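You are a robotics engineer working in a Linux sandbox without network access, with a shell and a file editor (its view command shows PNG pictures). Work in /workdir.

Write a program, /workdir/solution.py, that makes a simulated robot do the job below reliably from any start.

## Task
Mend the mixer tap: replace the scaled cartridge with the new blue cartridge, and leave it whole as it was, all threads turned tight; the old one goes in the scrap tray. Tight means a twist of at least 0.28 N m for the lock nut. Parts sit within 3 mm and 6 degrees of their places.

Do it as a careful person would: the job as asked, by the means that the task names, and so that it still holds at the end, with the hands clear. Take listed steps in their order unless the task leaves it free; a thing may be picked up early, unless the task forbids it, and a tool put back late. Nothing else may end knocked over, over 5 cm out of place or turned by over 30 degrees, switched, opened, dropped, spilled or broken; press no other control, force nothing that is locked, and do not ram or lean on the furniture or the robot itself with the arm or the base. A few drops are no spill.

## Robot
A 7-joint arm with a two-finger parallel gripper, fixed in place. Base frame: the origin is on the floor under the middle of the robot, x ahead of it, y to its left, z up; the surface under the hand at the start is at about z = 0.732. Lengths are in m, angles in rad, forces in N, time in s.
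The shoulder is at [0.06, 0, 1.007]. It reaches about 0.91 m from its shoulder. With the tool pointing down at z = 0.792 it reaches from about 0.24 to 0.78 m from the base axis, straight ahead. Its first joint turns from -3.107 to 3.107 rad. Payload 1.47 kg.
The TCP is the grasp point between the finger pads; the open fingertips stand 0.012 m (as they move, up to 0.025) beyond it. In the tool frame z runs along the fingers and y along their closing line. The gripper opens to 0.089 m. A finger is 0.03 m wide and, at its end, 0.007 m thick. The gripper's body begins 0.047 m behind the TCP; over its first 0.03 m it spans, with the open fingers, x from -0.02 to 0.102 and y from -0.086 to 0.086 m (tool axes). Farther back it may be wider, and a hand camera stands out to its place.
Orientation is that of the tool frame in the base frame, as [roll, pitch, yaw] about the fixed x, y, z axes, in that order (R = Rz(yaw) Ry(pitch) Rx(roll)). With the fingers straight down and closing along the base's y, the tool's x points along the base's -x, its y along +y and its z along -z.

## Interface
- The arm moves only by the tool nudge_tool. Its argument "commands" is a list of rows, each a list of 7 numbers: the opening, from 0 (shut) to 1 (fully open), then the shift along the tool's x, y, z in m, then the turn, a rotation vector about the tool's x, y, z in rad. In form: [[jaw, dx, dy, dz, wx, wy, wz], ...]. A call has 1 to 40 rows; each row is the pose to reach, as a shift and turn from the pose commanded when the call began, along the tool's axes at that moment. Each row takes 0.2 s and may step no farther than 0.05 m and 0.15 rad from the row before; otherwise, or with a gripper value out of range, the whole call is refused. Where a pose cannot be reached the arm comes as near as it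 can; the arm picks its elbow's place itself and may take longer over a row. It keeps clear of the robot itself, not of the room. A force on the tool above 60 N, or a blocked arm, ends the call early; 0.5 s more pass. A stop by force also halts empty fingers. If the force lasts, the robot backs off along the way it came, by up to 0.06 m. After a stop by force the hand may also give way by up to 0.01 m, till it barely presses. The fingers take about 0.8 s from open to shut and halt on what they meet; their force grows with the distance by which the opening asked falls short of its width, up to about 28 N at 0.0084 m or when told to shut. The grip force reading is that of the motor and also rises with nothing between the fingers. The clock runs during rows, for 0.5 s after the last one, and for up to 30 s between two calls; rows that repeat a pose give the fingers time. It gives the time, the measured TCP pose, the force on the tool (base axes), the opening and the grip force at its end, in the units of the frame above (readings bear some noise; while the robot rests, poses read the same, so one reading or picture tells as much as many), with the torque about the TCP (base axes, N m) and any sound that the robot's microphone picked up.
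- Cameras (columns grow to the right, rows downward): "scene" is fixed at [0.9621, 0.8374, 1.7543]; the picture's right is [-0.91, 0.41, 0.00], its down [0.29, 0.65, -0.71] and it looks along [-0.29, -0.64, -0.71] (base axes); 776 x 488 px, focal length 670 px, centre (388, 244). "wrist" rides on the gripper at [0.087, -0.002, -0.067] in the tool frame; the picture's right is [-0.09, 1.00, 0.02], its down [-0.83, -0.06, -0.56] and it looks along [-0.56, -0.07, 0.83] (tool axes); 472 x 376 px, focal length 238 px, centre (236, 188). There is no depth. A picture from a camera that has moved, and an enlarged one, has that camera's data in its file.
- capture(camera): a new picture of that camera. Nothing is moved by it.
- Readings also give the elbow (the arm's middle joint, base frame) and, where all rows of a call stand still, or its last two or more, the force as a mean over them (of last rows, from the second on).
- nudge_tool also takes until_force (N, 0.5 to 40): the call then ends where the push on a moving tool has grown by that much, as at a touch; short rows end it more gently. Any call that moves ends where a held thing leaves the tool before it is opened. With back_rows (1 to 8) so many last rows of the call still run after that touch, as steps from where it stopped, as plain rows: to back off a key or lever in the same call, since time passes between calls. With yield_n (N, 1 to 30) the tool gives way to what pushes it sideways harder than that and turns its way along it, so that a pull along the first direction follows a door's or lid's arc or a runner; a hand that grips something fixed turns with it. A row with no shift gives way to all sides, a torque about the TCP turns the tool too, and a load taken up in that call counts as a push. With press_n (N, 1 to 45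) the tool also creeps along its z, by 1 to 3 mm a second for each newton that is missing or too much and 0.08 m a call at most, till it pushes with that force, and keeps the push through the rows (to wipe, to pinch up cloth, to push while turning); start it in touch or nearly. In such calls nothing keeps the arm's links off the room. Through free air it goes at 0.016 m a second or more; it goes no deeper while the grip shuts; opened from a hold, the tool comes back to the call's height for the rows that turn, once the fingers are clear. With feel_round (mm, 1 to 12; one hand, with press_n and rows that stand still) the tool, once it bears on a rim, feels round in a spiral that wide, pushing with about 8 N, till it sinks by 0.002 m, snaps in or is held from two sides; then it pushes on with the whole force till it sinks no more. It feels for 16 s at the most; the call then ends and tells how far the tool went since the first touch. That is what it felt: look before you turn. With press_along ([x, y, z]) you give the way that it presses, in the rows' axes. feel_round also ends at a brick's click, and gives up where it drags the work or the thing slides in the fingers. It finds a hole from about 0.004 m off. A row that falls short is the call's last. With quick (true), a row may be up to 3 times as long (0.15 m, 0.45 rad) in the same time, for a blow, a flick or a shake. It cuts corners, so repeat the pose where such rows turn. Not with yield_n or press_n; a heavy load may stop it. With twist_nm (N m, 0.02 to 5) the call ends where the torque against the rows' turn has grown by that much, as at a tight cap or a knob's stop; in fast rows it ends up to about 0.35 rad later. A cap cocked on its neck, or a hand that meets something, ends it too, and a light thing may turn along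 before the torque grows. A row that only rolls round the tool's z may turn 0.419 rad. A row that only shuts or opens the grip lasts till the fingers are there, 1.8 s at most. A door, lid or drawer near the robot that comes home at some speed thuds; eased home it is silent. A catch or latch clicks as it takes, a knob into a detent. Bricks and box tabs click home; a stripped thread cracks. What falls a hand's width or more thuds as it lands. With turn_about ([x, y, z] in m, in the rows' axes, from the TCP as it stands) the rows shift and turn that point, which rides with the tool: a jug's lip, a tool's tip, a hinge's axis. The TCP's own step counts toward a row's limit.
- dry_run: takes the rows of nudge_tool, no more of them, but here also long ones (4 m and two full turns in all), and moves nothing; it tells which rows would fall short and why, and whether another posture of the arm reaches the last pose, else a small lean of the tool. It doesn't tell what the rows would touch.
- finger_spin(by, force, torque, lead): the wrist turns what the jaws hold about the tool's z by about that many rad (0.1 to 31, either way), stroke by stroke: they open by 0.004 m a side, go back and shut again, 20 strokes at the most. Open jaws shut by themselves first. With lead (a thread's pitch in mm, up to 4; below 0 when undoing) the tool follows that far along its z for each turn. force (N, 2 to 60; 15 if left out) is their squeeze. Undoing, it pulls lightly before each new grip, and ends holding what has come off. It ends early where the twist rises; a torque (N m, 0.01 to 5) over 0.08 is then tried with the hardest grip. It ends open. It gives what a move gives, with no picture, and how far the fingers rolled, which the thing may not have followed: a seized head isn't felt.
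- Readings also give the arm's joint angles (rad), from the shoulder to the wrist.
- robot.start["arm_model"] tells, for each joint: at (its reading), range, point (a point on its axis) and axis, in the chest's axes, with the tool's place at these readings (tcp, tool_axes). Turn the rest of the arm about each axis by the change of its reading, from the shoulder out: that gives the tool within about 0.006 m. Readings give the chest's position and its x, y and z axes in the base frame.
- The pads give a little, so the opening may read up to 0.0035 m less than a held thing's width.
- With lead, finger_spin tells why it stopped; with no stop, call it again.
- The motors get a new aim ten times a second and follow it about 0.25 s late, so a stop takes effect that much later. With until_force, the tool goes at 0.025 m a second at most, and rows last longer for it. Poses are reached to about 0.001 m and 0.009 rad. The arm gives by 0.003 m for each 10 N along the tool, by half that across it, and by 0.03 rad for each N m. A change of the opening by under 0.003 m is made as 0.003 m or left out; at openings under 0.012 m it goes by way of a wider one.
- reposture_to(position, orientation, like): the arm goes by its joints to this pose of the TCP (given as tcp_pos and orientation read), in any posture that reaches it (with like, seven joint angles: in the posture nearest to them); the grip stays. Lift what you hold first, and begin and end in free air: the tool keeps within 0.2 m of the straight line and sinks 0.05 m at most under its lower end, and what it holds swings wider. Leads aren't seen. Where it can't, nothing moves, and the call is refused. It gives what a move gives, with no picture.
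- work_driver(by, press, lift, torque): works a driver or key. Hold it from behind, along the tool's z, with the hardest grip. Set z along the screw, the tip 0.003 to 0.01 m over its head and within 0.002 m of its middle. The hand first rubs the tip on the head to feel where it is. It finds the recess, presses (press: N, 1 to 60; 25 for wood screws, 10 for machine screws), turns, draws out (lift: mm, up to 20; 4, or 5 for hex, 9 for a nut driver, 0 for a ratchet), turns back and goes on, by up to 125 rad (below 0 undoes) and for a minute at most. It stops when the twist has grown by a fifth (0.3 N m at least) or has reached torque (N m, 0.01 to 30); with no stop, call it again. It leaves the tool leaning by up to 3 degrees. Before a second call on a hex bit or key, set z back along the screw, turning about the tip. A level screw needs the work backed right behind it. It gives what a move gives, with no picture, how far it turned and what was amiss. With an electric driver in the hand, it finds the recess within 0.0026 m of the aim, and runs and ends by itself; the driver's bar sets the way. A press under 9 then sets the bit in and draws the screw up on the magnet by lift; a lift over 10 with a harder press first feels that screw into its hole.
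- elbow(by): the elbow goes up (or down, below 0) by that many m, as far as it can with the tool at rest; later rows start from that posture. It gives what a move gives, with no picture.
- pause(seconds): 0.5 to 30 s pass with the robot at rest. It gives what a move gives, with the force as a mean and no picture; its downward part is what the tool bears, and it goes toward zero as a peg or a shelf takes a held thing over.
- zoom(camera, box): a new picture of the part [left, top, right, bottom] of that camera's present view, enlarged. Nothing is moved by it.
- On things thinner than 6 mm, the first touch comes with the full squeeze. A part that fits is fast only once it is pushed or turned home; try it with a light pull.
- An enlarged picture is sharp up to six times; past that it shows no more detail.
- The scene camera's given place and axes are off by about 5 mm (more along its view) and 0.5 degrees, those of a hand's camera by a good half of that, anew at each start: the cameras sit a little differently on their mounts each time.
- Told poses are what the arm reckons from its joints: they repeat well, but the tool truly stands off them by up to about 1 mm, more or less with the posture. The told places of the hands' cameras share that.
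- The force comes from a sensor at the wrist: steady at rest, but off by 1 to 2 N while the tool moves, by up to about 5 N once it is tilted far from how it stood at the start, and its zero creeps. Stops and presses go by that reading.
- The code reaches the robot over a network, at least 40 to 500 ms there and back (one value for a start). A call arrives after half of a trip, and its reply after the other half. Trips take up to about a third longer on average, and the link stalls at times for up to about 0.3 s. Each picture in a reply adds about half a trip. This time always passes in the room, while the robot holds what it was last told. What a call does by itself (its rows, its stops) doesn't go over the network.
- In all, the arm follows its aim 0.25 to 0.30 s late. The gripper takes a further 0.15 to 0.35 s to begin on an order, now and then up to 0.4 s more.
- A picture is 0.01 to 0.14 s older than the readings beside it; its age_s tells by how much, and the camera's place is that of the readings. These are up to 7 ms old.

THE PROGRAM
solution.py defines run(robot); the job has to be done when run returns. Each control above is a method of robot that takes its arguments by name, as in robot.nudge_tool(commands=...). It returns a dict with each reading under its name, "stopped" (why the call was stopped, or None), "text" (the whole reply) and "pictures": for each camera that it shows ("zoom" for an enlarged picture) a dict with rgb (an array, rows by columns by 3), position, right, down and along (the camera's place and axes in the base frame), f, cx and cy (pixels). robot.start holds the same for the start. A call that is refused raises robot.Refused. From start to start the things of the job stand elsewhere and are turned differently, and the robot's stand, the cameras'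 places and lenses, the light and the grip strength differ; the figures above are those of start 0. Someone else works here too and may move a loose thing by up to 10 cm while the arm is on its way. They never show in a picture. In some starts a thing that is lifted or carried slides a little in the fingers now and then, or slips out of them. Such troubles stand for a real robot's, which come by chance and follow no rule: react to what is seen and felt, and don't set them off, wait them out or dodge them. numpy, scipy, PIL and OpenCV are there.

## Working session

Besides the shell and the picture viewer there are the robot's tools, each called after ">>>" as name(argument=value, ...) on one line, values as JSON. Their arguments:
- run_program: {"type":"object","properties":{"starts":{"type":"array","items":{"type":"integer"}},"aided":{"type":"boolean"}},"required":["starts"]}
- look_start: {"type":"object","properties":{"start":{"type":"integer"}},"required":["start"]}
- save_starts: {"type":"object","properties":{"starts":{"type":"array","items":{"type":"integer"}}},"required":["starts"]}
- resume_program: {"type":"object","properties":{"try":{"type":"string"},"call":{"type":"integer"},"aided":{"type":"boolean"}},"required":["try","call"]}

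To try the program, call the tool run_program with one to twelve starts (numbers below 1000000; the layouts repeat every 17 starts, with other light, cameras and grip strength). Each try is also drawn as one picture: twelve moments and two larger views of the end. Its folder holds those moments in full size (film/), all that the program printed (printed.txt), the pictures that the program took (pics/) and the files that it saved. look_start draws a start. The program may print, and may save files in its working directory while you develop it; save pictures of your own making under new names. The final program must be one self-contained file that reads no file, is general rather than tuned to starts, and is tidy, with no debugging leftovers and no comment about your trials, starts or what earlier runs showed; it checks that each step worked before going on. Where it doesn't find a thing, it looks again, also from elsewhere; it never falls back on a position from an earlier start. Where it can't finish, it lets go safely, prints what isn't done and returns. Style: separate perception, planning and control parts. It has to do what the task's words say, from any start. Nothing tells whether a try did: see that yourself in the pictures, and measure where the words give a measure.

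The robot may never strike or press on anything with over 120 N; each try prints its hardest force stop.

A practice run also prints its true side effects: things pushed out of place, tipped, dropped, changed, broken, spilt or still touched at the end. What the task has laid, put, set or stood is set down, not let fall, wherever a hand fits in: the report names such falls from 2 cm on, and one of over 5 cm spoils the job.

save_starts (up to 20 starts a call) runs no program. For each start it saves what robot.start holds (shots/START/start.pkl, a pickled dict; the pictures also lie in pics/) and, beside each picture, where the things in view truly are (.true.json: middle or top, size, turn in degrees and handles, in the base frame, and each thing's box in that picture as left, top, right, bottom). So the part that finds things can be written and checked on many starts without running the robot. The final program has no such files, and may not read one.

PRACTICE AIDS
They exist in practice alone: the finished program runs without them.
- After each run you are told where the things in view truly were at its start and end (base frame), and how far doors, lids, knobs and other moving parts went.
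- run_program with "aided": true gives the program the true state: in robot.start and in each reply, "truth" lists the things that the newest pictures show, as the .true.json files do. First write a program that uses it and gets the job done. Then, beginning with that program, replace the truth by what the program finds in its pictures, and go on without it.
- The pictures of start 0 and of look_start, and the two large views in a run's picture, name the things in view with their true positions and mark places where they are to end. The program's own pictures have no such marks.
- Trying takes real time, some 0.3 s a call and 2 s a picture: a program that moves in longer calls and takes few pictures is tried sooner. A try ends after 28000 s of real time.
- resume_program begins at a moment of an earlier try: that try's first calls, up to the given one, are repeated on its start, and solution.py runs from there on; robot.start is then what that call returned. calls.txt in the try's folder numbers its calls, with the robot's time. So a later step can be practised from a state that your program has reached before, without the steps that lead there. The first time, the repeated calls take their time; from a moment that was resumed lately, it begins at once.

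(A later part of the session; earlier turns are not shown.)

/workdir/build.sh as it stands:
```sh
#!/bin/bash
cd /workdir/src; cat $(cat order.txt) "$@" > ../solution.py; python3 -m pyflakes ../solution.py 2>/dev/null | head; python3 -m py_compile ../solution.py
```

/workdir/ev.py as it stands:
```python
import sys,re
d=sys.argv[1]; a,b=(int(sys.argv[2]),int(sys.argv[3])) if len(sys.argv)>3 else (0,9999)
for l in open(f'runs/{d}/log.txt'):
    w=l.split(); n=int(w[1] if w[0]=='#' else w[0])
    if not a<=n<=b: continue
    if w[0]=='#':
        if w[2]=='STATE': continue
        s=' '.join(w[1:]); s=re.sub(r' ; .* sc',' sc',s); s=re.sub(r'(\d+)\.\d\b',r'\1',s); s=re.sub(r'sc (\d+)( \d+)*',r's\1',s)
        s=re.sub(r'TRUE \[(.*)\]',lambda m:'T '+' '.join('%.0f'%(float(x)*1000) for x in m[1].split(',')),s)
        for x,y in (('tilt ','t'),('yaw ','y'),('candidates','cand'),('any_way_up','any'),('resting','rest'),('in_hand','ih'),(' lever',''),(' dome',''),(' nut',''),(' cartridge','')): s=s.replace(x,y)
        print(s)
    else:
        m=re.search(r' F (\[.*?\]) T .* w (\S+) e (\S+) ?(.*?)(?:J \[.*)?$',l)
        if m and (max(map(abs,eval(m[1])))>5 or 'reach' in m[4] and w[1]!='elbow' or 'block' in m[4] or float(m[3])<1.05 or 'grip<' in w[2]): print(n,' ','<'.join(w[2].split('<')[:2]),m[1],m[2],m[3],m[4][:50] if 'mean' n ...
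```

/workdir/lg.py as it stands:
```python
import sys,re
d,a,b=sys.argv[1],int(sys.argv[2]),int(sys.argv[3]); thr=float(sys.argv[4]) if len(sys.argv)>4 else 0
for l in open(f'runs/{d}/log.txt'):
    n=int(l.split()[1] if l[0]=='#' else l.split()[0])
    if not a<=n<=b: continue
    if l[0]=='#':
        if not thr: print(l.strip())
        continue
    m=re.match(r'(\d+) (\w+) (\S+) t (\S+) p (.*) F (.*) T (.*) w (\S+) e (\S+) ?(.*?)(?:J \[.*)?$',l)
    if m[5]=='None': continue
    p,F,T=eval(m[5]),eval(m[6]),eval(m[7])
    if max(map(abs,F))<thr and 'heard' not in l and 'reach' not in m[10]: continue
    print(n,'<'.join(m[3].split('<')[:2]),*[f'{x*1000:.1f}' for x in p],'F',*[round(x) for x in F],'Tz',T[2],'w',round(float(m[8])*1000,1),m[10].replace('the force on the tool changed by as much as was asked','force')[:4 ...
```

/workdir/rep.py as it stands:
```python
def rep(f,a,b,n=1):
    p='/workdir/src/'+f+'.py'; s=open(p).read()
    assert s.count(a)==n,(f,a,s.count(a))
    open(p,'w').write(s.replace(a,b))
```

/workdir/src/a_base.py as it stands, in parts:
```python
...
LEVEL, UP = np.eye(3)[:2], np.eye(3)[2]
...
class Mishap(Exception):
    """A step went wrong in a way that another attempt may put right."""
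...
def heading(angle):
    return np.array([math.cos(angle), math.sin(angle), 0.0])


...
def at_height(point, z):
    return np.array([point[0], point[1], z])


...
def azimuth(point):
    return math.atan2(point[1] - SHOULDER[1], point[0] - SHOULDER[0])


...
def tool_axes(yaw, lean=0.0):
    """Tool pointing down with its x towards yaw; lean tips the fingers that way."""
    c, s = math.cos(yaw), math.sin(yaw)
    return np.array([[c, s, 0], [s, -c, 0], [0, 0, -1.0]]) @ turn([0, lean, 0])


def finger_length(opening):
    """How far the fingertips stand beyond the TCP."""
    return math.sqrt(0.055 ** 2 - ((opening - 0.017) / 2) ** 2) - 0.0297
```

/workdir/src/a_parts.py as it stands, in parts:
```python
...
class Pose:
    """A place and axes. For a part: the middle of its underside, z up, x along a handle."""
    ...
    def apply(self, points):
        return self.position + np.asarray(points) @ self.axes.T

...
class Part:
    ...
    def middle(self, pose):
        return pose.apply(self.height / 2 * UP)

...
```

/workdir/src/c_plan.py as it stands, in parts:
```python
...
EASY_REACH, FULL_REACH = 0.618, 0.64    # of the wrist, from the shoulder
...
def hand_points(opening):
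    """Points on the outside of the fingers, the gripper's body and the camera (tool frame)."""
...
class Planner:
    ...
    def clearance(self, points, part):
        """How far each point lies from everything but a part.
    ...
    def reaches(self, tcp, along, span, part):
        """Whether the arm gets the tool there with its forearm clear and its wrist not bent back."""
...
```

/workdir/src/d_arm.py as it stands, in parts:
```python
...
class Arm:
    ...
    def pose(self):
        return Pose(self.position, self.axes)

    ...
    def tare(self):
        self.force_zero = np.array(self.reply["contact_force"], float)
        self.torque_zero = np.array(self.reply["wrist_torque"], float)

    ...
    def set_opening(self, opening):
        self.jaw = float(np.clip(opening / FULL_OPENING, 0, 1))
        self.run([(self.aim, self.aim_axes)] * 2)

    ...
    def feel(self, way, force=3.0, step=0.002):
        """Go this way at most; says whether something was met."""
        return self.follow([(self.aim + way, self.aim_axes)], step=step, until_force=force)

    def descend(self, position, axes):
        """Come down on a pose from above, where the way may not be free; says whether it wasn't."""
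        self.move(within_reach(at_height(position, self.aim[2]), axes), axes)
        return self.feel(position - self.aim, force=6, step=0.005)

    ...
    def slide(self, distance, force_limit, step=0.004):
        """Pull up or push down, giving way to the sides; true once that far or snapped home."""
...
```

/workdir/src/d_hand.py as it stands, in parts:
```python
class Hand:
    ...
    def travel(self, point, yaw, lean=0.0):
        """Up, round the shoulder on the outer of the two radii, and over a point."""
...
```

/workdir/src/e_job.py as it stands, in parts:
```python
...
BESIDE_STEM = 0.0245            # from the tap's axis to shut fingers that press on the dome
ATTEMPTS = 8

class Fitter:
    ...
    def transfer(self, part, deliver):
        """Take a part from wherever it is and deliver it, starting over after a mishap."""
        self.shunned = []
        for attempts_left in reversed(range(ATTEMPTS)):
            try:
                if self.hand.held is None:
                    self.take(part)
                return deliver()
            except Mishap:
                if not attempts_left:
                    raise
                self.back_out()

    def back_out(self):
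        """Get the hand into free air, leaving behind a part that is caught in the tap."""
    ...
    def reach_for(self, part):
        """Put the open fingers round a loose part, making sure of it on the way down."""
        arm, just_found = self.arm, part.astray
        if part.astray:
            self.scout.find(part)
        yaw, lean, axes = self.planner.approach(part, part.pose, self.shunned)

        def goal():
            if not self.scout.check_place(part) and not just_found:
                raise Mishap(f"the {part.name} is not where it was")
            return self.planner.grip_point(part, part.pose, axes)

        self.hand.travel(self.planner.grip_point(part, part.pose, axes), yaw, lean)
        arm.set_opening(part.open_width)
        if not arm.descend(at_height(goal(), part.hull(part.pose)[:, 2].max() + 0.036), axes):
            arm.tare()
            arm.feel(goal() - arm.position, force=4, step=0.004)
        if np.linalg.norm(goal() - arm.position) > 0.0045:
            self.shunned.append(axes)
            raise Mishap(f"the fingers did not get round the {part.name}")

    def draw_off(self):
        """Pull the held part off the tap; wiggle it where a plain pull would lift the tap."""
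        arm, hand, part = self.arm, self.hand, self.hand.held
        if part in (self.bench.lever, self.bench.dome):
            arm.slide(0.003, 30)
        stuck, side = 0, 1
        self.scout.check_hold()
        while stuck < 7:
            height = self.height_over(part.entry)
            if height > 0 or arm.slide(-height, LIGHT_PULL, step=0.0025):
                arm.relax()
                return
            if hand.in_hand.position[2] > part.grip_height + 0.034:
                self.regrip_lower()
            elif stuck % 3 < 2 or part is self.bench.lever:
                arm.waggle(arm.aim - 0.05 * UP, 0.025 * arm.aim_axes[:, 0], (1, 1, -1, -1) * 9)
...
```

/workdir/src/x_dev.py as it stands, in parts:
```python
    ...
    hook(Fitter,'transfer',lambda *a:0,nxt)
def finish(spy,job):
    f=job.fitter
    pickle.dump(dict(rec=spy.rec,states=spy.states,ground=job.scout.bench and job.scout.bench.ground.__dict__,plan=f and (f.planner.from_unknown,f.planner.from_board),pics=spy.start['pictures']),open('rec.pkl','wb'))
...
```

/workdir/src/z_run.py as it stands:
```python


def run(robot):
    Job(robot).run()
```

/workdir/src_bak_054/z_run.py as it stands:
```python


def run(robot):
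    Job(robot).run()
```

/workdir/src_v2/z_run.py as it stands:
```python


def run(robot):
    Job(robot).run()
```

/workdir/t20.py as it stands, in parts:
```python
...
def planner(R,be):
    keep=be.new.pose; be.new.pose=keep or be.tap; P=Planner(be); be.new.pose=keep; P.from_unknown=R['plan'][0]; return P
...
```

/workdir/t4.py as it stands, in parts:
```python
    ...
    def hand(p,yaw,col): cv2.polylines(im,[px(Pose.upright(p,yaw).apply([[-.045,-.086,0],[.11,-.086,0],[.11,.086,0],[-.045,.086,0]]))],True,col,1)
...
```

View /workdir/pics/a.png

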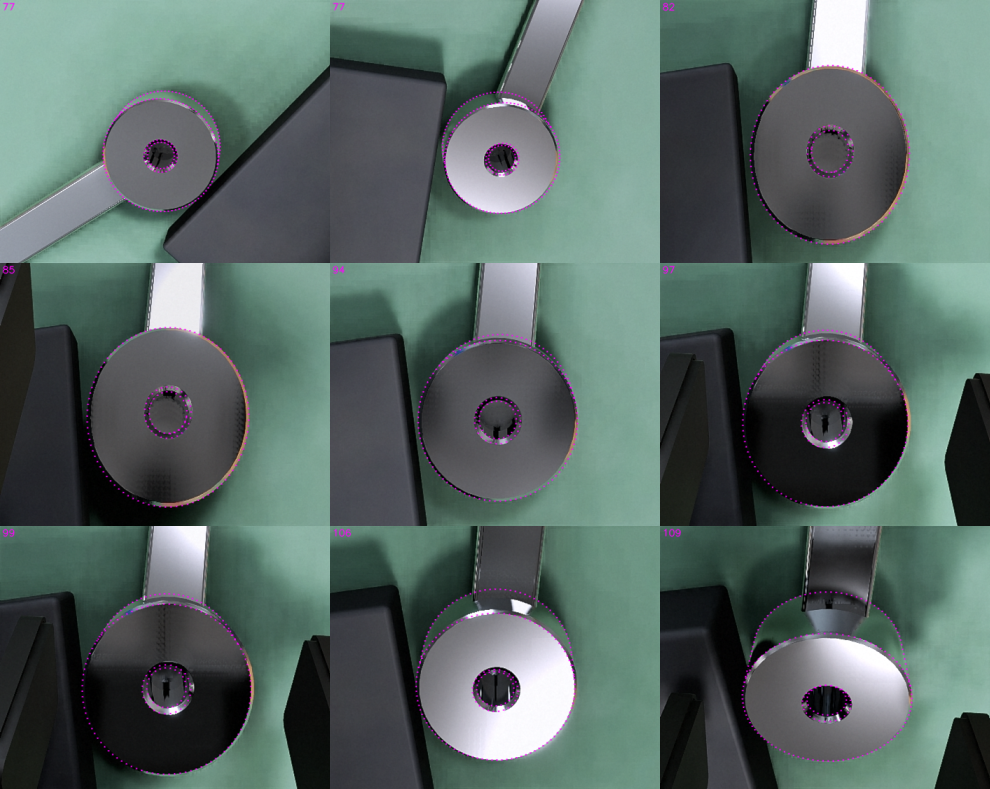

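```bash
cd /workdir && cat >> src/c_plan.py <<'E'

    def drag(self, part):
        """The TCP, yaw and lean that put the shut fingertips on a part, and its way to more room."""
        hull, outward = part.hull(part.pose), azimuth(part.pose.position)
        ways = 0.04 * np.array([heading(angle) for angle in np.radians(np.arange(0, 360, 15))])
        swept = hull + 0.012 * UP + np.linspace(0, ways, 9)[:, :, None]
        way = ways[np.minimum(self.clearance(swept, part).min(-1), 0.012).sum(0).argmax()]
        top, options = at_height(part.middle(part.pose), hull[:, 2].max()), []
        for offset, lean in product(np.radians(np.arange(-135, 136, 15)), (0, -0.2, 0.2, -0.4, 0.4)):
            axes = tool_axes(outward + offset, lean)
            tool = Pose(top - finger_length(0) * axes[:, 2], axes)
            room = self.clearance(tool.apply(hand_points(0)) + np.linspace(0, way, 3)[:, None], part).min()
            score = (min(room, 0.01) - 0.002 * abs(offset) - 0.01 * abs(lean)
                     + self.reaches(tool.position, axes[:, 2], FULL_REACH, part))
            options.append((score, tool.position, outward + offset, lean))
        return *max(options, key=lambda option: option[0])[1:], way
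E
python3 - <<'E'
from rep import rep
rep('e_job', '''            self.shunned.append(axes)
            raise Mishap(f"the fingers did not get round the {part.name}")
''', '''            self.shunned.append(axes)
            if len(self.shunned) == 2:
                self.drag_clear(part)
            raise Mishap(f"the fingers did not get round the {part.name}")

    def drag_clear(self, part):
        """Draw a hemmed-in part into the open under the shut fingertips."""
        arm = self.arm
        tcp, yaw, lean, way = self.planner.drag(part)
        part.astray, self.shunned = True, []
        self.back_out()
        self.hand.travel(tcp, yaw, lean)
        arm.set_opening(0)
        arm.tare()
        if arm.descend(tcp - 0.03 * UP, arm.aim_axes):
            arm.slide(-0.002, 4)
            arm.feel(way, force=12, step=0.004)
''')
rep('e_job', "ATTEMPTS = 8", "ATTEMPTS = 10")
E
python3 --version; python3 mkres.py 052_start343:@68:1
```

```text
Python 3.13.15
052_start343 call 68
```

>>> resume_program(try="052_start343", call=68, aided=true)

```text
start 343: the program ran to its end; ended at 387 s after 120 calls; force stops 0; side effects: none; picture: runs/057_start343/film.png
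truly, at the start (base frame, m): blue cartridge middle [0.601, 0.42, 0.78], turned 77.0 degrees; cover dome middle [0.592, 0.123, 0.868], turned 175.0 degrees; tap lever middle [0.595, 0.158, 0.894], turned 175.0 degrees; scrap tray top [0.625, -0.054, 0.741], turned -34.0 degrees; mixer tap leaflet middle [0.366, 0.104, 0.86], turned 102.0 degrees
truly, at the end (base frame, m): blue cartridge middle [0.601, 0.42, 0.78], turned 77.0 degrees; cover dome middle [0.592, 0.123, 0.868], turned 175.0 degrees; tap lever middle [0.507, 0.295, 0.75], turned 8.0 degrees; scaled cartridge middle [0.592, 0.123, 0.854], turned 175.0 degrees; scrap tray top [0.625, -0.054, 0.741], turned -34.0 degrees; mixer tap middle [0.595, 0.156, 0.797], turned 175.0 degrees; mixer tap leaflet middle [0.366, 0.104, 0.86], turned 102.0 degrees; scrap tray middle [0.625, -0.054, 0.748], turned -34.0 degrees; green work board middle [0.627, 0.166, 0.732], turned 103.0 degrees
85 mishap: the fingers did not get round the lever 
99 mishap: None 
110 mishap: the fingers did not get round the lever 
136 mishap: a part slipped out of the fingers lever
Stopped: test over. Not done: take off the lever.
```

```bash
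cd /workdir && python3 ev.py 057_start343 99 999| cut -c1-170 | head -70; python3 lg.py 057_start343 99 112
```

```text
99 rest 685 184 758 t176 y71 s61 T 697 219 749 t179
99 MISHAP None
109   slide<drag_clear [-1.4, -0.7, 5.1] 0.0 1.1661  
110   feel<drag_clear [-3.6, -0.3, 6.3] 0.0 1.1211  
110 MISHAP the fingers did not get round the
116 cand 724 184 747 t178 y10 s54 T 733 220 749 t179
120 any 724 184 761 t178 y76 s55 T 733 220 749 t179
120 approach [61. 60. 0.]
125 rest 723 184 761 t178 y76 s67 T 733 220 749 t179
128 rest 724 185 760 t175 y76 s80 T 733 220 749 t179
130 rest 724 185 760 t176 y76 s70 T 733 220 749 t179
131   set_opening<grip [0.1, 1.9, 1.2] 0.0456 1.1232  
136 MISHAP a part slipped out of the fingers
144 cand 722 187 761 t174 y-10 s55 T 732 222 749 t179
148 any 722 186 762 t178 y76 s59 T 732 222 749 t179
148 approach [60. 60. 0.]
153 rest 721 187 762 t178 y76 s58 T 732 222 749 t179
156 rest 722 187 760 t176 y76 s78 T 732 222 749 t179
158 rest 722 187 760 t176 y76 s72 T 732 222 749 t179
159   set_opening<grip [0.0, 1.3, 0.7] 0.0456 1.1272  
163 ih 0 -0 8 t56 y-2 s74 T 731 222 1004 t179
163 spot [101. 85. 0.] r 0.5123 [68. 1.]
174   lay_over<park [-3.0, -6.1, 12.0] 0.0456 1.1791  
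177 rest None s14 T 507 295 750 t0
181 cand 501 330 736 t1 y-81 s50 T 507 295 750 t0
185 any 502 330 738 t1 y-82 s50 T 507 295 750 t0
187 tap 591 123 737 t0 y84 s55
# 99 resting lever 685.5 184.5 758.1 tilt 176.1 yaw 71.5 sc 61 TRUE [0.697, 0.219, 0.749] tilt 179
# 99 MISHAP None
100 back_out<drag_clear 684.5 180.4 798.0 F 0 1 0 Tz -0.02 w 58.0  
101 rise<back_out 684.7 180.1 944.4 F 0 1 0 Tz -0.02 w 58.0  
# 101 STATE 0
102 sweep<straighten 685.5 179.3 944.5 F 0 1 0 Tz -0.01 w 58.0  
103 raise_elbow<straighten 685.3 179.6 944.7 F 0 1 0 Tz -0.02 w 58.0 out of reach, approached as far as the a
104 sweep<travel 685.6 185.5 944.8 F 0 0 0 Tz 0.0 w 58.0  
105 set_opening<drag_clear 685.5 185.6 944.3 F 0 0 0 Tz -0.01 w 0.0  
106 descend<drag_clear 686.2 184.7 944.2 F 0 0 0 Tz -0.01 w 0.0  
107 feel<descend 686.6 185.0 785.3 F 0 0 1 Tz 0.01 w 0.0 stopped in row 35: force; the commanded 
108 slide<drag_clear 686.3 185.0 785.3 F 2 0 3 Tz -0.01 w 0.0  
109 slide<drag_clear 686.5 185.0 785.2 F -1 -1 5 Tz -0.02 w 0.0  
110 feel<drag_clear 725.1 185.8 785.3 F -4 0 6 Tz -0.02 w 0.0  
# 110 MISHAP the fingers did not get round the lever
111 back_out<transfer 725.5 185.8 795.9 F 0 0 0 Tz -0.01 w 0.0  
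112 rise<back_out 723.0 185.3 944.1 F 0 0 0 Tz -0.01 w 0.0  
# 112 STATE 0
```

```bash
cd /workdir && ./build.sh z_run.py && wc solution.py && cp solution.py final_058.py
```

```text
 2053 10955 96327 solution.py
```

>>> run_program(starts=[400,401,402,403,404,405,406,407,408,409,411,412])

```text
start 400: the program ran to its end; ended at 730 s after 524 calls; force stops 0; side effects: none; picture: runs/058_start400/film.png
truly, at the start (base frame, m): blue cartridge middle [0.237, 0.704, 0.782], turned 172.0 degrees; cover dome middle [0.424, 0.499, 0.864], turned -148.0 degrees; tap lever middle [0.406, 0.527, 0.889], turned -148.0 degrees; scrap tray top [0.527, 0.37, 0.746], turned 100.0 degrees; mixer tap leaflet middle [0.243, 0.327, 0.865], turned 139.0 degrees; mixer tap middle [0.407, 0.525, 0.798], turned -148.0 degrees; scrap tray middle [0.527, 0.37, 0.752], turned 100.0 degrees; green work board middle [0.41, 0.546, 0.737], turned 137.0 degrees
truly, at the end (base frame, m): cover dome middle [0.425, 0.5, 0.864], turned -149.0 degrees; tap lever middle [0.407, 0.528, 0.889], turned -147.0 degrees; scaled cartridge middle [0.528, 0.37, 0.786], turned 127.0 degrees; scrap tray top [0.527, 0.37, 0.746], turned 100.0 degrees; scrap tray middle [0.527, 0.37, 0.752], turned 100.0 degrees; mixer tap leaflet middle [0.243, 0.327, 0.865], turned 139.0 degrees; mixer tap middle [0.408, 0.526, 0.798], turned -147.0 degrees; green work board middle [0.41, 0.547, 0.737], turned 137.0 degrees
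The tap is mended.

start 401: the program ran to its end; ended at 925 s after 497 calls; force stops 0; side effects: none; picture: runs/058_start401/film.png
truly, at the start (base frame, m): blue cartridge middle [0.342, 0.667, 0.778], turned 169.0 degrees; cover dome middle [0.456, 0.48, 0.863], turned -153.0 degrees; tap lever middle [0.44, 0.511, 0.888], turned -153.0 degrees; scrap tray top [0.542, 0.291, 0.741], turned -32.0 degrees; mixer tap leaflet middle [0.229, 0.354, 0.86], turned 124.0 degrees
truly, at the end (base frame, m): cover dome middle [0.457, 0.483, 0.863], turned 8.0 degrees; tap lever middle [0.442, 0.513, 0.888], turned -154.0 degrees; scaled cartridge middle [0.541, 0.292, 0.782], turned 121.0 degrees; scrap tray top [0.542, 0.292, 0.741], turned -32.0 degrees; scrap tray middle [0.542, 0.292, 0.748], turned -32.0 degrees; mixer tap leaflet middle [0.229, 0.354, 0.86], turned 124.0 degrees; mixer tap middle [0.443, 0.511, 0.795], turned -153.0 degrees; green work board middle [0.457, 0.51, 0.732], turned 126.0 degrees
The tap is mended.

start 402: the program ran to its end; ended at 921 s after 564 calls; force stops 0; side effects: none; picture: runs/058_start402/film.png
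truly, at the start (base frame, m): blue cartridge middle [0.655, 0.139, 0.778], turned 59.0 degrees; cover dome middle [0.609, -0.033, 0.86], turned -174.0 degrees; tap lever middle [0.606, 0.0, 0.884], turned -174.0 degrees; scrap tray top [0.593, -0.213, 0.743], turned -27.0 degrees; mixer tap leaflet middle [0.378, -0.069, 0.861], turned 86.0 degrees; mixer tap middle [0.606, -0.003, 0.794], turned -174.0 degrees; green work board middle [0.646, -0.018, 0.734], turned 89.0 degrees
truly, at the end (base frame, m): cover dome middle [0.612, -0.034, 0.86], turned -174.0 degrees; tap lever middle [0.609, -0.002, 0.884], turned -174.0 degrees; scaled cartridge middle [0.592, -0.213, 0.782], turned 68.0 degrees; scrap tray top [0.594, -0.213, 0.743], turned -27.0 degrees; mixer tap leaflet middle [0.378, -0.069, 0.861], turned 86.0 degrees; scrap tray middle [0.594, -0.213, 0.75], turned -27.0 degrees; mixer tap middle [0.608, -0.004, 0.794], turned -174.0 degrees; green work board middle [0.647, -0.018, 0.734], turned 89.0 degrees
The tap is mended.

start 403: the program ran to its end; ended at 944 s after 593 calls; force stops 0; side effects: none; picture: runs/058_start403/film.png
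truly, at the start (base frame, m): blue cartridge middle [0.046, 0.688, 0.791], turned 46.0 degrees; cover dome middle [0.274, 0.573, 0.878], turned -121.0 degrees; tap lever middle [0.244, 0.591, 0.904], turned -121.0 degrees; scrap tray top [0.459, 0.425, 0.753], turned 70.0 degrees; scrap tray middle [0.459, 0.425, 0.76], turned 70.0 degrees; mixer tap leaflet middle [0.13, 0.393, 0.872], turned 145.0 degrees; mixer tap middle [0.247, 0.59, 0.808], turned -121.0 degrees; green work board middle [0.288, 0.604, 0.744], turned 147.0 degrees
truly, at the end (base frame, m): cover dome middle [0.276, 0.573, 0.878], turned -121.0 degrees; tap lever middle [0.247, 0.592, 0.904], turned -121.0 degrees; scaled cartridge middle [0.458, 0.426, 0.795], turned 131.0 degrees; scrap tray top [0.459, 0.425, 0.753], turned 70.0 degrees; scrap tray middle [0.459, 0.425, 0.76], turned 70.0 degrees; mixer tap leaflet middle [0.13, 0.393, 0.872], turned 145.0 degrees; mixer tap middle [0.249, 0.59, 0.808], turned -121.0 degrees; green work board middle [0.288, 0.604, 0.744], turned 147.0 degrees; face cloth middle [0.665, 0.189, 0.757], its own corners [[0.636, 0.14, 0.742], [0.562, 0.216, 0.758], [0.575, 0.273, 0.768], [0.733, 0.078, 0.742]], 29% lying open
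The tap is mended.

start 404: the program ran to its end; ended at 803 s after 533 calls; force stops 0; side effects: none; picture: runs/058_start404/film.png
truly, at the start (base frame, m): blue cartridge middle [0.145, 0.644, 0.771], turned -44.0 degrees; cover dome middle [0.44, 0.545, 0.857], turned -137.0 degrees; tap lever middle [0.417, 0.57, 0.883], turned -137.0 degrees; scrap tray top [0.576, 0.423, 0.733], turned -99.0 degrees; mixer tap leaflet middle [0.328, 0.328, 0.853], turned 145.0 degrees; mixer tap middle [0.418, 0.568, 0.788], turned -137.0 degrees
truly, at the end (base frame, m): cover dome middle [0.443, 0.547, 0.857], turned -145.0 degrees; tap lever middle [0.419, 0.572, 0.883], turned -136.0 degrees; scaled cartridge middle [0.576, 0.423, 0.775], turned 129.0 degrees; scrap tray top [0.576, 0.423, 0.733], turned -99.0 degrees; mixer tap leaflet middle [0.328, 0.328, 0.853], turned 145.0 degrees; scrap tray middle [0.576, 0.423, 0.74], turned -99.0 degrees; mixer tap middle [0.421, 0.57, 0.788], turned -136.0 degrees; green work board middle [0.435, 0.598, 0.725], turned 145.0 degrees
The tap is mended.

start 405: the program ran to its end; ended at 1193 s after 573 calls; force stops 0; side effects: none; picture: runs/058_start405/film.png
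truly, at the start (base frame, m): blue cartridge middle [0.223, 0.634, 0.779], turned -7.0 degrees; cover dome middle [0.431, 0.461, 0.868], turned -121.0 degrees; tap lever middle [0.4, 0.479, 0.895], turned -121.0 degrees; scrap tray top [0.539, 0.305, 0.74], turned -34.0 degrees; mixer tap leaflet middle [0.245, 0.308, 0.859], turned 136.0 degrees; mixer tap middle [0.402, 0.477, 0.797], turned -121.0 degrees; green work board middle [0.432, 0.507, 0.731], turned 139.0 degrees
truly, at the end (base frame, m): cover dome middle [0.432, 0.463, 0.868], turned -120.0 degrees; tap lever middle [0.401, 0.48, 0.895], turned -120.0 degrees; scaled cartridge middle [0.537, 0.305, 0.783], turned 133.0 degrees; scrap tray top [0.539, 0.306, 0.74], turned -34.0 degrees; scrap tray middle [0.539, 0.306, 0.747], turned -34.0 degrees; mixer tap leaflet middle [0.245, 0.308, 0.859], turned 136.0 degrees; mixer tap middle [0.403, 0.479, 0.797], turned -120.0 degrees; green work board middle [0.433, 0.508, 0.731], turned 139.0 degrees
The tap is mended.

start 406: the program ran to its end; ended at 757 s after 498 calls; force stops 0; side effects: none; picture: runs/058_start406/film.png
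truly, at the start (base frame, m): blue cartridge middle [0.609, 0.339, 0.789], turned 94.0 degrees; cover dome middle [0.603, 0.093, 0.868], turned -166.0 degrees; tap lever middle [0.595, 0.124, 0.891], turned -166.0 degrees; scrap tray top [0.546, -0.115, 0.754], turned -81.0 degrees; mixer tap leaflet middle [0.376, 0.148, 0.873], turned 93.0 degrees; mixer tap middle [0.596, 0.122, 0.804], turned -166.0 degrees; green work board middle [0.631, 0.098, 0.745], turned 89.0 degrees
truly, at the end (base frame, m): cover dome middle [0.603, 0.093, 0.868], turned -167.0 degrees; tap lever middle [0.595, 0.124, 0.891], turned -166.0 degrees; scaled cartridge middle [0.546, -0.114, 0.793], turned 67.0 degrees; scrap tray top [0.546, -0.115, 0.754], turned -81.0 degrees; scrap tray middle [0.546, -0.115, 0.761], turned -81.0 degrees; mixer tap leaflet middle [0.376, 0.148, 0.873], turned 93.0 degrees; mixer tap middle [0.596, 0.121, 0.804], turned -166.0 degrees; green work board middle [0.631, 0.098, 0.745], turned 89.0 degrees
The tap is mended.

start 407: the program ran to its end; ended at 891 s after 568 calls; force stops 0; side effects: none; picture: runs/058_start407/film.png
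truly, at the start (base frame, m): blue cartridge middle [0.366, 0.657, 0.776], turned -77.0 degrees; cover dome middle [0.469, 0.497, 0.854], turned -139.0 degrees; tap lever middle [0.448, 0.521, 0.877], turned -139.0 degrees; scrap tray top [0.581, 0.294, 0.741], turned 27.0 degrees; mixer tap leaflet middle [0.313, 0.331, 0.86], turned 132.0 degrees
truly, at the end (base frame, m): cover dome middle [0.472, 0.499, 0.854], turned -135.0 degrees; tap lever middle [0.451, 0.523, 0.877], turned -139.0 degrees; scaled cartridge middle [0.581, 0.294, 0.78], turned 111.0 degrees; scrap tray top [0.581, 0.295, 0.741], turned 27.0 degrees; mixer tap leaflet middle [0.313, 0.331, 0.86], turned 132.0 degrees; scrap tray middle [0.581, 0.295, 0.748], turned 27.0 degrees; mixer tap middle [0.453, 0.521, 0.791], turned -138.0 degrees; green work board middle [0.495, 0.528, 0.732], turned 129.0 degrees
The tap is mended.

start 408: the program ran to its end; ended at 852 s after 555 calls; force stops 0; side effects: none; picture: runs/058_start408/film.png
truly, at the start (base frame, m): blue cartridge middle [0.641, 0.292, 0.785], turned -80.0 degrees; cover dome middle [0.646, 0.092, 0.873], turned -165.0 degrees; tap lever middle [0.637, 0.126, 0.899], turned -165.0 degrees; scrap tray top [0.588, -0.082, 0.746], turned 64.0 degrees; mixer tap leaflet middle [0.377, 0.151, 0.865], turned 91.0 degrees; scrap tray middle [0.588, -0.082, 0.752], turned 64.0 degrees; mixer tap middle [0.638, 0.124, 0.802], turned -165.0 degrees
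truly, at the end (base frame, m): cover dome middle [0.647, 0.092, 0.873], turned -167.0 degrees; tap lever middle [0.638, 0.127, 0.899], turned -165.0 degrees; scaled cartridge middle [0.587, -0.083, 0.788], turned 81.0 degrees; scrap tray top [0.588, -0.082, 0.746], turned 64.0 degrees; scrap tray middle [0.588, -0.082, 0.752], turned 64.0 degrees; mixer tap leaflet middle [0.377, 0.151, 0.865], turned 91.0 degrees; mixer tap middle [0.639, 0.124, 0.802], turned -165.0 degrees; green work board middle [0.648, 0.132, 0.737], turned 89.0 degrees
The tap is mended.

start 409: the program ran to its end; ended at 747 s after 507 calls; force stops 0; side effects: none; picture: runs/058_start409/film.png
truly, at the start (base frame, m): blue cartridge middle [0.234, 0.689, 0.78], turned -26.0 degrees; cover dome middle [0.372, 0.545, 0.861], turned -129.0 degrees; tap lever middle [0.346, 0.565, 0.885], turned -129.0 degrees; scrap tray top [0.476, 0.398, 0.745], turned 138.0 degrees
truly, at the end (base frame, m): cover dome middle [0.378, 0.546, 0.861], turned -127.0 degrees; tap lever middle [0.352, 0.566, 0.885], turned -127.0 degrees; scaled cartridge middle [0.477, 0.399, 0.784], turned 134.0 degrees; mixer tap leaflet middle [0.219, 0.372, 0.863], turned 143.0 degrees; scrap tray middle [0.476, 0.399, 0.752], turned 138.0 degrees; mixer tap middle [0.354, 0.564, 0.796], turned -127.0 degrees; green work board middle [0.359, 0.593, 0.736], turned 143.0 degrees
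The tap is mended.

start 411: the program ran to its end; ended at 1098 s after 564 calls; force stops 0; side effects: none; picture: runs/058_start411/film.png
truly, at the start (base frame, m): blue cartridge middle [0.601, 0.42, 0.78], turned 77.0 degrees; cover dome middle [0.592, 0.123, 0.868], turned 175.0 degrees; tap lever middle [0.595, 0.158, 0.894], turned 175.0 degrees; scrap tray top [0.625, -0.054, 0.741], turned -34.0 degrees; mixer tap leaflet middle [0.366, 0.104, 0.86], turned 102.0 degrees; mixer tap middle [0.595, 0.156, 0.797], turned 175.0 degrees; green work board middle [0.627, 0.166, 0.732], turned 103.0 degrees
truly, at the end (base frame, m): cover dome middle [0.593, 0.123, 0.868], turned 174.0 degrees; tap lever middle [0.597, 0.158, 0.894], turned 175.0 degrees; scaled cartridge middle [0.625, -0.053, 0.784], turned 85.0 degrees; scrap tray top [0.625, -0.054, 0.741], turned -34.0 degrees; scrap tray middle [0.625, -0.054, 0.748], turned -34.0 degrees; mixer tap leaflet middle [0.366, 0.104, 0.86], turned 102.0 degrees; mixer tap middle [0.597, 0.156, 0.797], turned 174.0 degrees; green work board middle [0.628, 0.166, 0.732], turned 103.0 degrees
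The tap is mended.

start 412: the program ran to its end; ended at 693 s after 495 calls; force stops 0; side effects: none; picture: runs/058_start412/film.png
truly, at the start (base frame, m): blue cartridge middle [0.291, 0.612, 0.785], turned 106.0 degrees; cover dome middle [0.446, 0.447, 0.864], turned -147.0 degrees; tap lever middle [0.429, 0.473, 0.887], turned -147.0 degrees; scrap tray top [0.545, 0.249, 0.751], turned -84.0 degrees; mixer tap leaflet middle [0.206, 0.385, 0.87], turned 124.0 degrees; scrap tray middle [0.545, 0.249, 0.757], turned -84.0 degrees; mixer tap middle [0.43, 0.472, 0.8], turned -147.0 degrees
truly, at the end (base frame, m): cover dome middle [0.447, 0.448, 0.864], turned -148.0 degrees; tap lever middle [0.43, 0.474, 0.887], turned -147.0 degrees; scaled cartridge middle [0.544, 0.249, 0.789], turned 117.0 degrees; scrap tray top [0.545, 0.25, 0.751], turned -84.0 degrees; scrap tray middle [0.545, 0.25, 0.757], turned -84.0 degrees; mixer tap middle [0.431, 0.472, 0.8], turned -147.0 degrees; mixer tap leaflet middle [0.206, 0.385, 0.87], turned 124.0 degrees; green work board middle [0.472, 0.467, 0.742], turned 124.0 degrees
The tap is mended.
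```

```bash
cd /workdir; for d in runs/058*; do echo $d pauses $(grep -c pause $d/calls.txt) zooms $(grep -c zoom $d/calls.txt); done; ls runs/058_start401
```

```text
runs/058_start400 pauses 1 zooms 80
runs/058_start401 pauses 0 zooms 92
runs/058_start402 pauses 0 zooms 88
runs/058_start403 pauses 1 zooms 94
runs/058_start404 pauses 0 zooms 85
runs/058_start405 pauses 2 zooms 110
runs/058_start406 pauses 0 zooms 79
runs/058_start407 pauses 1 zooms 92
runs/058_start408 pauses 0 zooms 85
runs/058_start409 pauses 0 zooms 86
runs/058_start411 pauses 2 zooms 108
runs/058_start412 pauses 0 zooms 74
calls.txt
film
film.png
pics
printed.txt
solution.py
```

View /workdir/runs/058_start401/film.png

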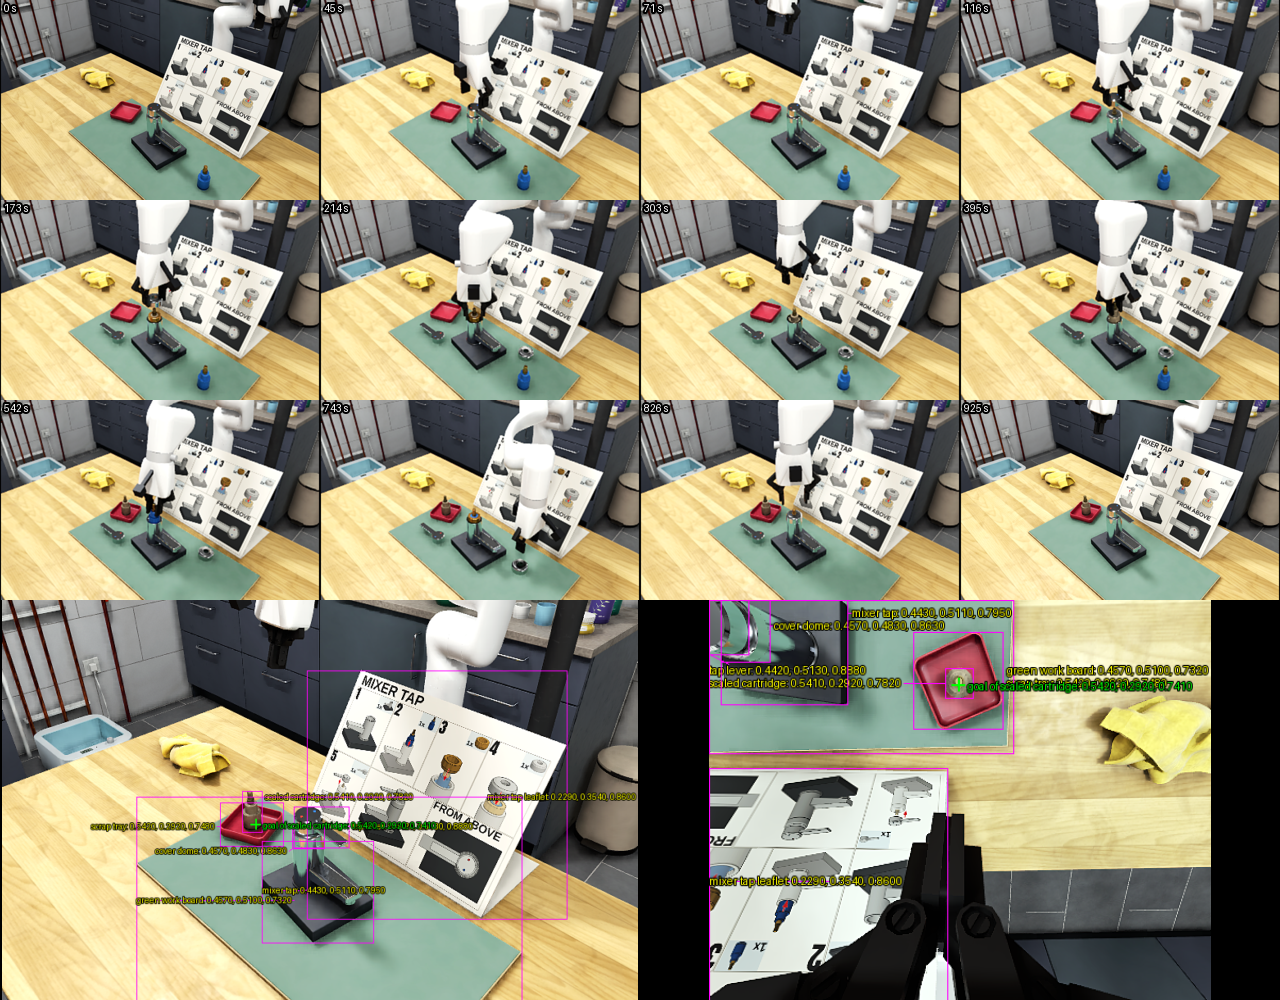

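```bash
cd /workdir && python3 - <<'E'
from rep import rep
rep('e_job', '''        part.astray, self.shunned = True, []
        self.back_out()
''', '''        part.astray, self.shunned = True, []
''')
rep('e_job', '''            except Mishap:
                if not attempts_left:
                    raise
                self.back_out()
''', '''            except Mishap as mishap:
                if not attempts_left:
                    raise
                print(f"Trying again: {mishap}.")
                self.back_out()
''')
rep('x_dev', '''def finish(spy,job):''', '''_print=print
def print(*a,**k):
    if 'Trying again' not in str(a): _print(*a,**k)
def finish(spy,job):''')
E
./build.sh x_dev.py x_drop.py
```

```text
(no output)
```

>>> run_program(starts=[413,414,415,416,417,418,419,420], aided=true)

```text
start 413: the program ran to its end; ended at 888 s after 398 calls; force stops 0; side effects: none; picture: runs/059_start413/film.png
truly, at the start (base frame, m): blue cartridge middle [0.448, 0.565, 0.786], turned 48.0 degrees; cover dome middle [0.622, 0.349, 0.873], turned -167.0 degrees; tap lever middle [0.614, 0.383, 0.899], turned -167.0 degrees; scrap tray top [0.67, 0.197, 0.748], turned -58.0 degrees; mixer tap leaflet middle [0.403, 0.24, 0.866], turned 122.0 degrees; mixer tap middle [0.615, 0.38, 0.803], turned -167.0 degrees; scrap tray middle [0.67, 0.197, 0.755], turned -58.0 degrees; green work board middle [0.616, 0.399, 0.739], turned 123.0 degrees
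truly, at the end (base frame, m): blue cartridge middle [0.449, 0.565, 0.786], turned 48.0 degrees; lock nut middle [0.656, 0.045, 0.743], turned 177.0 degrees; cover dome middle [0.286, 0.707, 0.763], turned 43.0 degrees; tap lever middle [0.492, 0.423, 0.757], turned 24.0 degrees; scaled cartridge middle [0.442, 0.502, 0.786], turned -150.0 degrees; scrap tray top [0.288, 0.669, 0.737], turned 126.0 degrees; mixer tap leaflet middle [0.403, 0.24, 0.866], turned 122.0 degrees; mixer tap middle [0.618, 0.382, 0.803], turned -165.0 degrees; green work board middle [0.617, 0.399, 0.739], turned 123.0 degrees; scrap tray middle [0.288, 0.669, 0.744], turned 126.0 degrees
152 mishap: the fingers did not get round the dome 
Stopped: the scrap tray was not found. Not done: put the old cartridge in the tray; insert the new cartridge; screw the lock nut tight; push on the dome; push on the lever.
386 mishap: None old cartridge

start 414: the program ran to its end; ended at 473 s after 175 calls; force stops 0; side effects: none; picture: runs/059_start414/film.png
truly, at the start (base frame, m): blue cartridge middle [0.235, 0.718, 0.783], turned 178.0 degrees; cover dome middle [0.366, 0.542, 0.865], turned -131.0 degrees; tap lever middle [0.341, 0.564, 0.889], turned -131.0 degrees; scrap tray top [0.515, 0.435, 0.747], turned -110.0 degrees; mixer tap leaflet middle [0.29, 0.307, 0.866], turned 146.0 degrees; scrap tray middle [0.515, 0.435, 0.754], turned -110.0 degrees; mixer tap middle [0.343, 0.562, 0.799], turned -131.0 degrees
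truly, at the end (base frame, m): blue cartridge middle [0.235, 0.718, 0.783], turned 178.0 degrees; cover dome middle [0.366, 0.542, 0.865], turned -131.0 degrees; tap lever middle [0.154, 0.692, 0.755], turned 20.0 degrees; scaled cartridge middle [0.366, 0.542, 0.853], turned -131.0 degrees; scrap tray top [0.515, 0.435, 0.747], turned -110.0 degrees; mixer tap middle [0.343, 0.562, 0.799], turned -131.0 degrees; green work board middle [0.38, 0.581, 0.739], turned 146.0 degrees; mixer tap leaflet middle [0.29, 0.307, 0.866], turned 146.0 degrees
Stopped: the lever was not found. Not done: take off the lever; take off the dome; unscrew the lock nut; put the old cartridge in the tray; insert the new cartridge; screw the lock nut tight; push on the dome; push on the lever.

start 415: the program ran to its end; ended at 1527 s after 793 calls; force stops 0; side effects: tap worn was dropped, not set down; picture: runs/059_start415/film.png
truly, at the start (base frame, m): blue cartridge middle [0.044, 0.658, 0.79], turned -124.0 degrees; cover dome middle [0.34, 0.57, 0.874], turned -128.0 degrees; tap lever middle [0.314, 0.591, 0.899], turned -128.0 degrees; scrap tray top [0.441, 0.428, 0.752], turned 29.0 degrees; mixer tap leaflet middle [0.164, 0.379, 0.871], turned 146.0 degrees
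truly, at the end (base frame, m): cover dome middle [0.342, 0.571, 0.874], turned -128.0 degrees; tap lever middle [0.315, 0.592, 0.899], turned -128.0 degrees; scaled cartridge middle [0.441, 0.428, 0.793], turned 175.0 degrees; scrap tray top [0.441, 0.428, 0.752], turned 29.0 degrees; scrap tray middle [0.441, 0.428, 0.759], turned 29.0 degrees; mixer tap leaflet middle [0.164, 0.379, 0.871], turned 146.0 degrees; mixer tap middle [0.317, 0.591, 0.806], turned -128.0 degrees; green work board middle [0.317, 0.613, 0.744], turned 147.0 degrees
The tap is mended.

start 416: the program ran to its end; ended at 908 s after 542 calls; force stops 0; side effects: none; picture: runs/059_start416/film.png
truly, at the start (base frame, m): blue cartridge middle [0.442, 0.524, 0.788], turned 47.0 degrees; cover dome middle [0.521, 0.357, 0.871], turned -134.0 degrees; tap lever middle [0.497, 0.38, 0.896], turned -134.0 degrees; scrap tray top [0.619, 0.142, 0.751], turned -33.0 degrees; mixer tap leaflet middle [0.281, 0.274, 0.869], turned 123.0 degrees; mixer tap middle [0.499, 0.378, 0.804], turned -134.0 degrees; green work board middle [0.542, 0.382, 0.742], turned 123.0 degrees
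truly, at the end (base frame, m): cover dome middle [0.522, 0.357, 0.871], turned -133.0 degrees; tap lever middle [0.498, 0.38, 0.896], turned -134.0 degrees; scaled cartridge middle [0.62, 0.142, 0.791], turned 104.0 degrees; scrap tray top [0.619, 0.142, 0.751], turned -33.0 degrees; scrap tray middle [0.619, 0.142, 0.758], turned -33.0 degrees; mixer tap middle [0.5, 0.378, 0.804], turned -134.0 degrees; mixer tap leaflet middle [0.281, 0.274, 0.869], turned 123.0 degrees; green work board middle [0.542, 0.382, 0.742], turned 123.0 degrees
The tap is mended.

start 417: the program ran to its end; ended at 1358 s after 745 calls; force stops 0; side effects: none; picture: runs/059_start417/film.png
truly, at the start (base frame, m): blue cartridge middle [0.237, 0.704, 0.782], turned 172.0 degrees; cover dome middle [0.424, 0.499, 0.864], turned -148.0 degrees; tap lever middle [0.406, 0.527, 0.889], turned -148.0 degrees; scrap tray top [0.527, 0.37, 0.746], turned 100.0 degrees; mixer tap leaflet middle [0.243, 0.327, 0.865], turned 139.0 degrees; mixer tap middle [0.407, 0.525, 0.798], turned -148.0 degrees
truly, at the end (base frame, m): 
315 mishap: the fingers did not get round the new cartridge 
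431 mishap: the new cartridge is not where it was 
547 mishap: the nut is not where it was 
596 mishap: the nut was not gripped 
616 mishap: the nut was not gripped 
636 mishap: the nut was not gripped 
658 mishap: the nut was not gripped 
682 mishap: the nut was not gripped 
704 mishap: the nut was not gripped 
724 mishap: the nut was not gripped 
Stopped: the nut was not gripped. Not done: screw the lock nut tight; push on the dome; push on the lever.

start 418: the program ran to its end; ended at 277 s after 107 calls; force stops 0; side effects: none; picture: runs/059_start418/film.png
truly, at the start (base frame, m): blue cartridge middle [0.342, 0.667, 0.778], turned 169.0 degrees; cover dome middle [0.456, 0.48, 0.863], turned -153.0 degrees; tap lever middle [0.44, 0.511, 0.888], turned -153.0 degrees; scrap tray top [0.542, 0.291, 0.741], turned -32.0 degrees; mixer tap leaflet middle [0.229, 0.354, 0.86], turned 124.0 degrees
truly, at the end (base frame, m): blue cartridge middle [0.342, 0.667, 0.778], turned 169.0 degrees; cover dome middle [0.456, 0.48, 0.863], turned -153.0 degrees; tap lever middle [0.732, 0.62, 0.739], turned 10.0 degrees; scaled cartridge middle [0.456, 0.48, 0.851], turned -153.0 degrees; scrap tray top [0.542, 0.291, 0.741], turned -32.0 degrees; mixer tap middle [0.441, 0.508, 0.795], turned -153.0 degrees; green work board middle [0.457, 0.509, 0.732], turned 126.0 degrees; scrap tray middle [0.542, 0.291, 0.748], turned -32.0 degrees; mixer tap leaflet middle [0.229, 0.354, 0.86], turned 124.0 degrees
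Stopped: the place of the lever is out of reach. Not done: take off the lever; take off the dome; unscrew the lock nut; put the old cartridge in the tray; insert the new cartridge; screw the lock nut tight; push on the dome; push on the lever.

start 419: the program ran to its end; ended at 326 s after 122 calls; force stops 0; side effects: none; picture: runs/059_start419/film.png
truly, at the start (base frame, m): blue cartridge middle [0.655, 0.139, 0.778], turned 59.0 degrees; cover dome middle [0.609, -0.033, 0.86], turned -174.0 degrees; tap lever middle [0.606, -0.001, 0.884], turned -174.0 degrees; scrap tray top [0.593, -0.213, 0.743], turned -27.0 degrees; mixer tap leaflet middle [0.377, -0.069, 0.861], turned 86.0 degrees; scrap tray middle [0.593, -0.213, 0.75], turned -27.0 degrees; mixer tap middle [0.606, -0.003, 0.794], turned -174.0 degrees
truly, at the end (base frame, m): blue cartridge middle [0.655, 0.139, 0.778], turned 59.0 degrees; cover dome middle [0.609, -0.033, 0.86], turned -174.0 degrees; tap lever middle [0.731, -0.009, 0.755], turned -95.0 degrees; scaled cartridge middle [0.609, -0.033, 0.848], turned -174.0 degrees; scrap tray top [0.593, -0.213, 0.743], turned -27.0 degrees; scrap tray middle [0.593, -0.213, 0.75], turned -27.0 degrees; mixer tap middle [0.606, -0.003, 0.794], turned -174.0 degrees; green work board middle [0.646, -0.018, 0.734], turned 89.0 degrees; mixer tap leaflet middle [0.377, -0.069, 0.861], turned 86.0 degrees
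Stopped: the lever was not found. Not done: take off the lever; take off the dome; unscrew the lock nut; put the old cartridge in the tray; insert the new cartridge; screw the lock nut tight; push on the dome; push on the lever.

start 420: the program ran to its end; ended at 1095 s after 633 calls; force stops 0; side effects: none; picture: runs/059_start420/film.png
truly, at the start (base frame, m): blue cartridge middle [0.046, 0.688, 0.791], turned 46.0 degrees; cover dome middle [0.274, 0.573, 0.878], turned -121.0 degrees; tap lever middle [0.244, 0.591, 0.904], turned -121.0 degrees; scrap tray top [0.459, 0.425, 0.753], turned 70.0 degrees; mixer tap leaflet middle [0.13, 0.394, 0.872], turned 145.0 degrees; mixer tap middle [0.246, 0.59, 0.808], turned -121.0 degrees
truly, at the end (base frame, m): cover dome middle [0.276, 0.575, 0.878], turned -125.0 degrees; tap lever middle [0.246, 0.593, 0.904], turned -120.0 degrees; scaled cartridge middle [0.457, 0.424, 0.795], turned 139.0 degrees; scrap tray top [0.459, 0.426, 0.753], turned 70.0 degrees; scrap tray middle [0.459, 0.426, 0.76], turned 70.0 degrees; mixer tap leaflet middle [0.13, 0.394, 0.872], turned 145.0 degrees; mixer tap middle [0.248, 0.592, 0.808], turned -121.0 degrees; green work board middle [0.288, 0.605, 0.744], turned 147.0 degrees; face cloth middle [0.665, 0.189, 0.757], its own corners [[0.636, 0.14, 0.742], [0.562, 0.216, 0.758], [0.575, 0.273, 0.768], [0.733, 0.078, 0.742]], 29% lying open
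The tap is mended.
```

```bash
cd /workdir && grep -H DROP runs/059*/log.txt | sed 's/runs.059_start//; s/.log.txt//' ; python3 ev.py 059_start413 125 190 | cut -c1-150
```

```text
413:# 69 DROP lever [137. 116. 179.] -> [111. 105.  12.] tilt 0
413:# 131 DROP dome [-180.    1.  179.] -> [-147.   10.   14.] tilt 180
414:# 66 DROP lever [164.  74.  91.] -> [87. 52. 25.] tilt 15
415:# 67 DROP lever [142.  83.  67.] -> [91. 50. 35.] tilt 151
415:# 302 DROP old cartridge [-164.   87.  136.] -> [-165.   13.   30.] tilt 77
415:# 484 DROP nut [-50.  98. 102.] -> [-49. 100.  10.] tilt 0
416:# 68 DROP lever [-105.  -15.  103.] -> [-59. -15.  22.] tilt 11
416:# 484 DROP lever [-134.  -41.  137.] -> [-117.  -59.   13.] tilt 0
417:# 94 DROP dome [-336.  -32.  171.] -> [-354.  -29.    1.] tilt 0
417:# 295 DROP new cartridge [225.  11. 137.] -> [192. -40.  17.] tilt 90
417:# 575 DROP nut [117. -45. 175.] -> unseen tilt 0
419:# 63 DROP lever [-10. -57. 171.] -> [  10. -123.   17.] tilt 90
420:# 376 DROP nut [-37.  -1. 180.] -> [-112.  -23.    9.] tilt 0
420:# 553 DROP lever [-108.  -66.   85.] -> [-138.  -62.   12.] tilt 0
128 ih 0 -0 26 t179 y-0 s72 T 624 349 935 t0
128 spot [-326. 41. -10.] r 0.5978 [22. 0.]
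131 DROP [-180. 1. 179.] -> [-147. 10. 14.] t180
132 MISHAP a part slipped out of the fingers
138 cand 637 205 741 t27 y8 s56 T 646 204 759 t180
142 any 645 204 770 t176 y120 s51 T 646 204 759 t180
142 approach [-75. 55. 0.]
147 rest 645 204 770 t176 y120 s52 T 646 204 759 t180
150 rest 646 204 770 t178 y120 s56 T 646 204 759 t180
152 rest 646 204 770 t178 y120 s58 T 646 204 759 t180
152 MISHAP the fingers did not get round the
154 approach [-75. -35. 0.]
161 rest 645 204 770 t179 y120 s72 T 646 204 759 t180
164 rest 646 204 769 t179 y120 s73 T 646 204 759 t180
166 rest 646 204 769 t179 y120 s68 T 646 205 759 t180
167   set_opening<grip [-1.0, 0.3, 4.2] 0.0539 1.127  
172 ih 1 -1 10 t35 y-175 s58 T 648 206 947 t180
172 spot [197. 114. 0.] r 0.6548 [68. 90.]
179 ih 0 -1 10 t34 y-175 s62 T 466 514 961 t90
183 ih 0 -1 10 t34 y-176 s59 T 466 513 796 t90
187 rest None s13 T 456 490 782 t104
```

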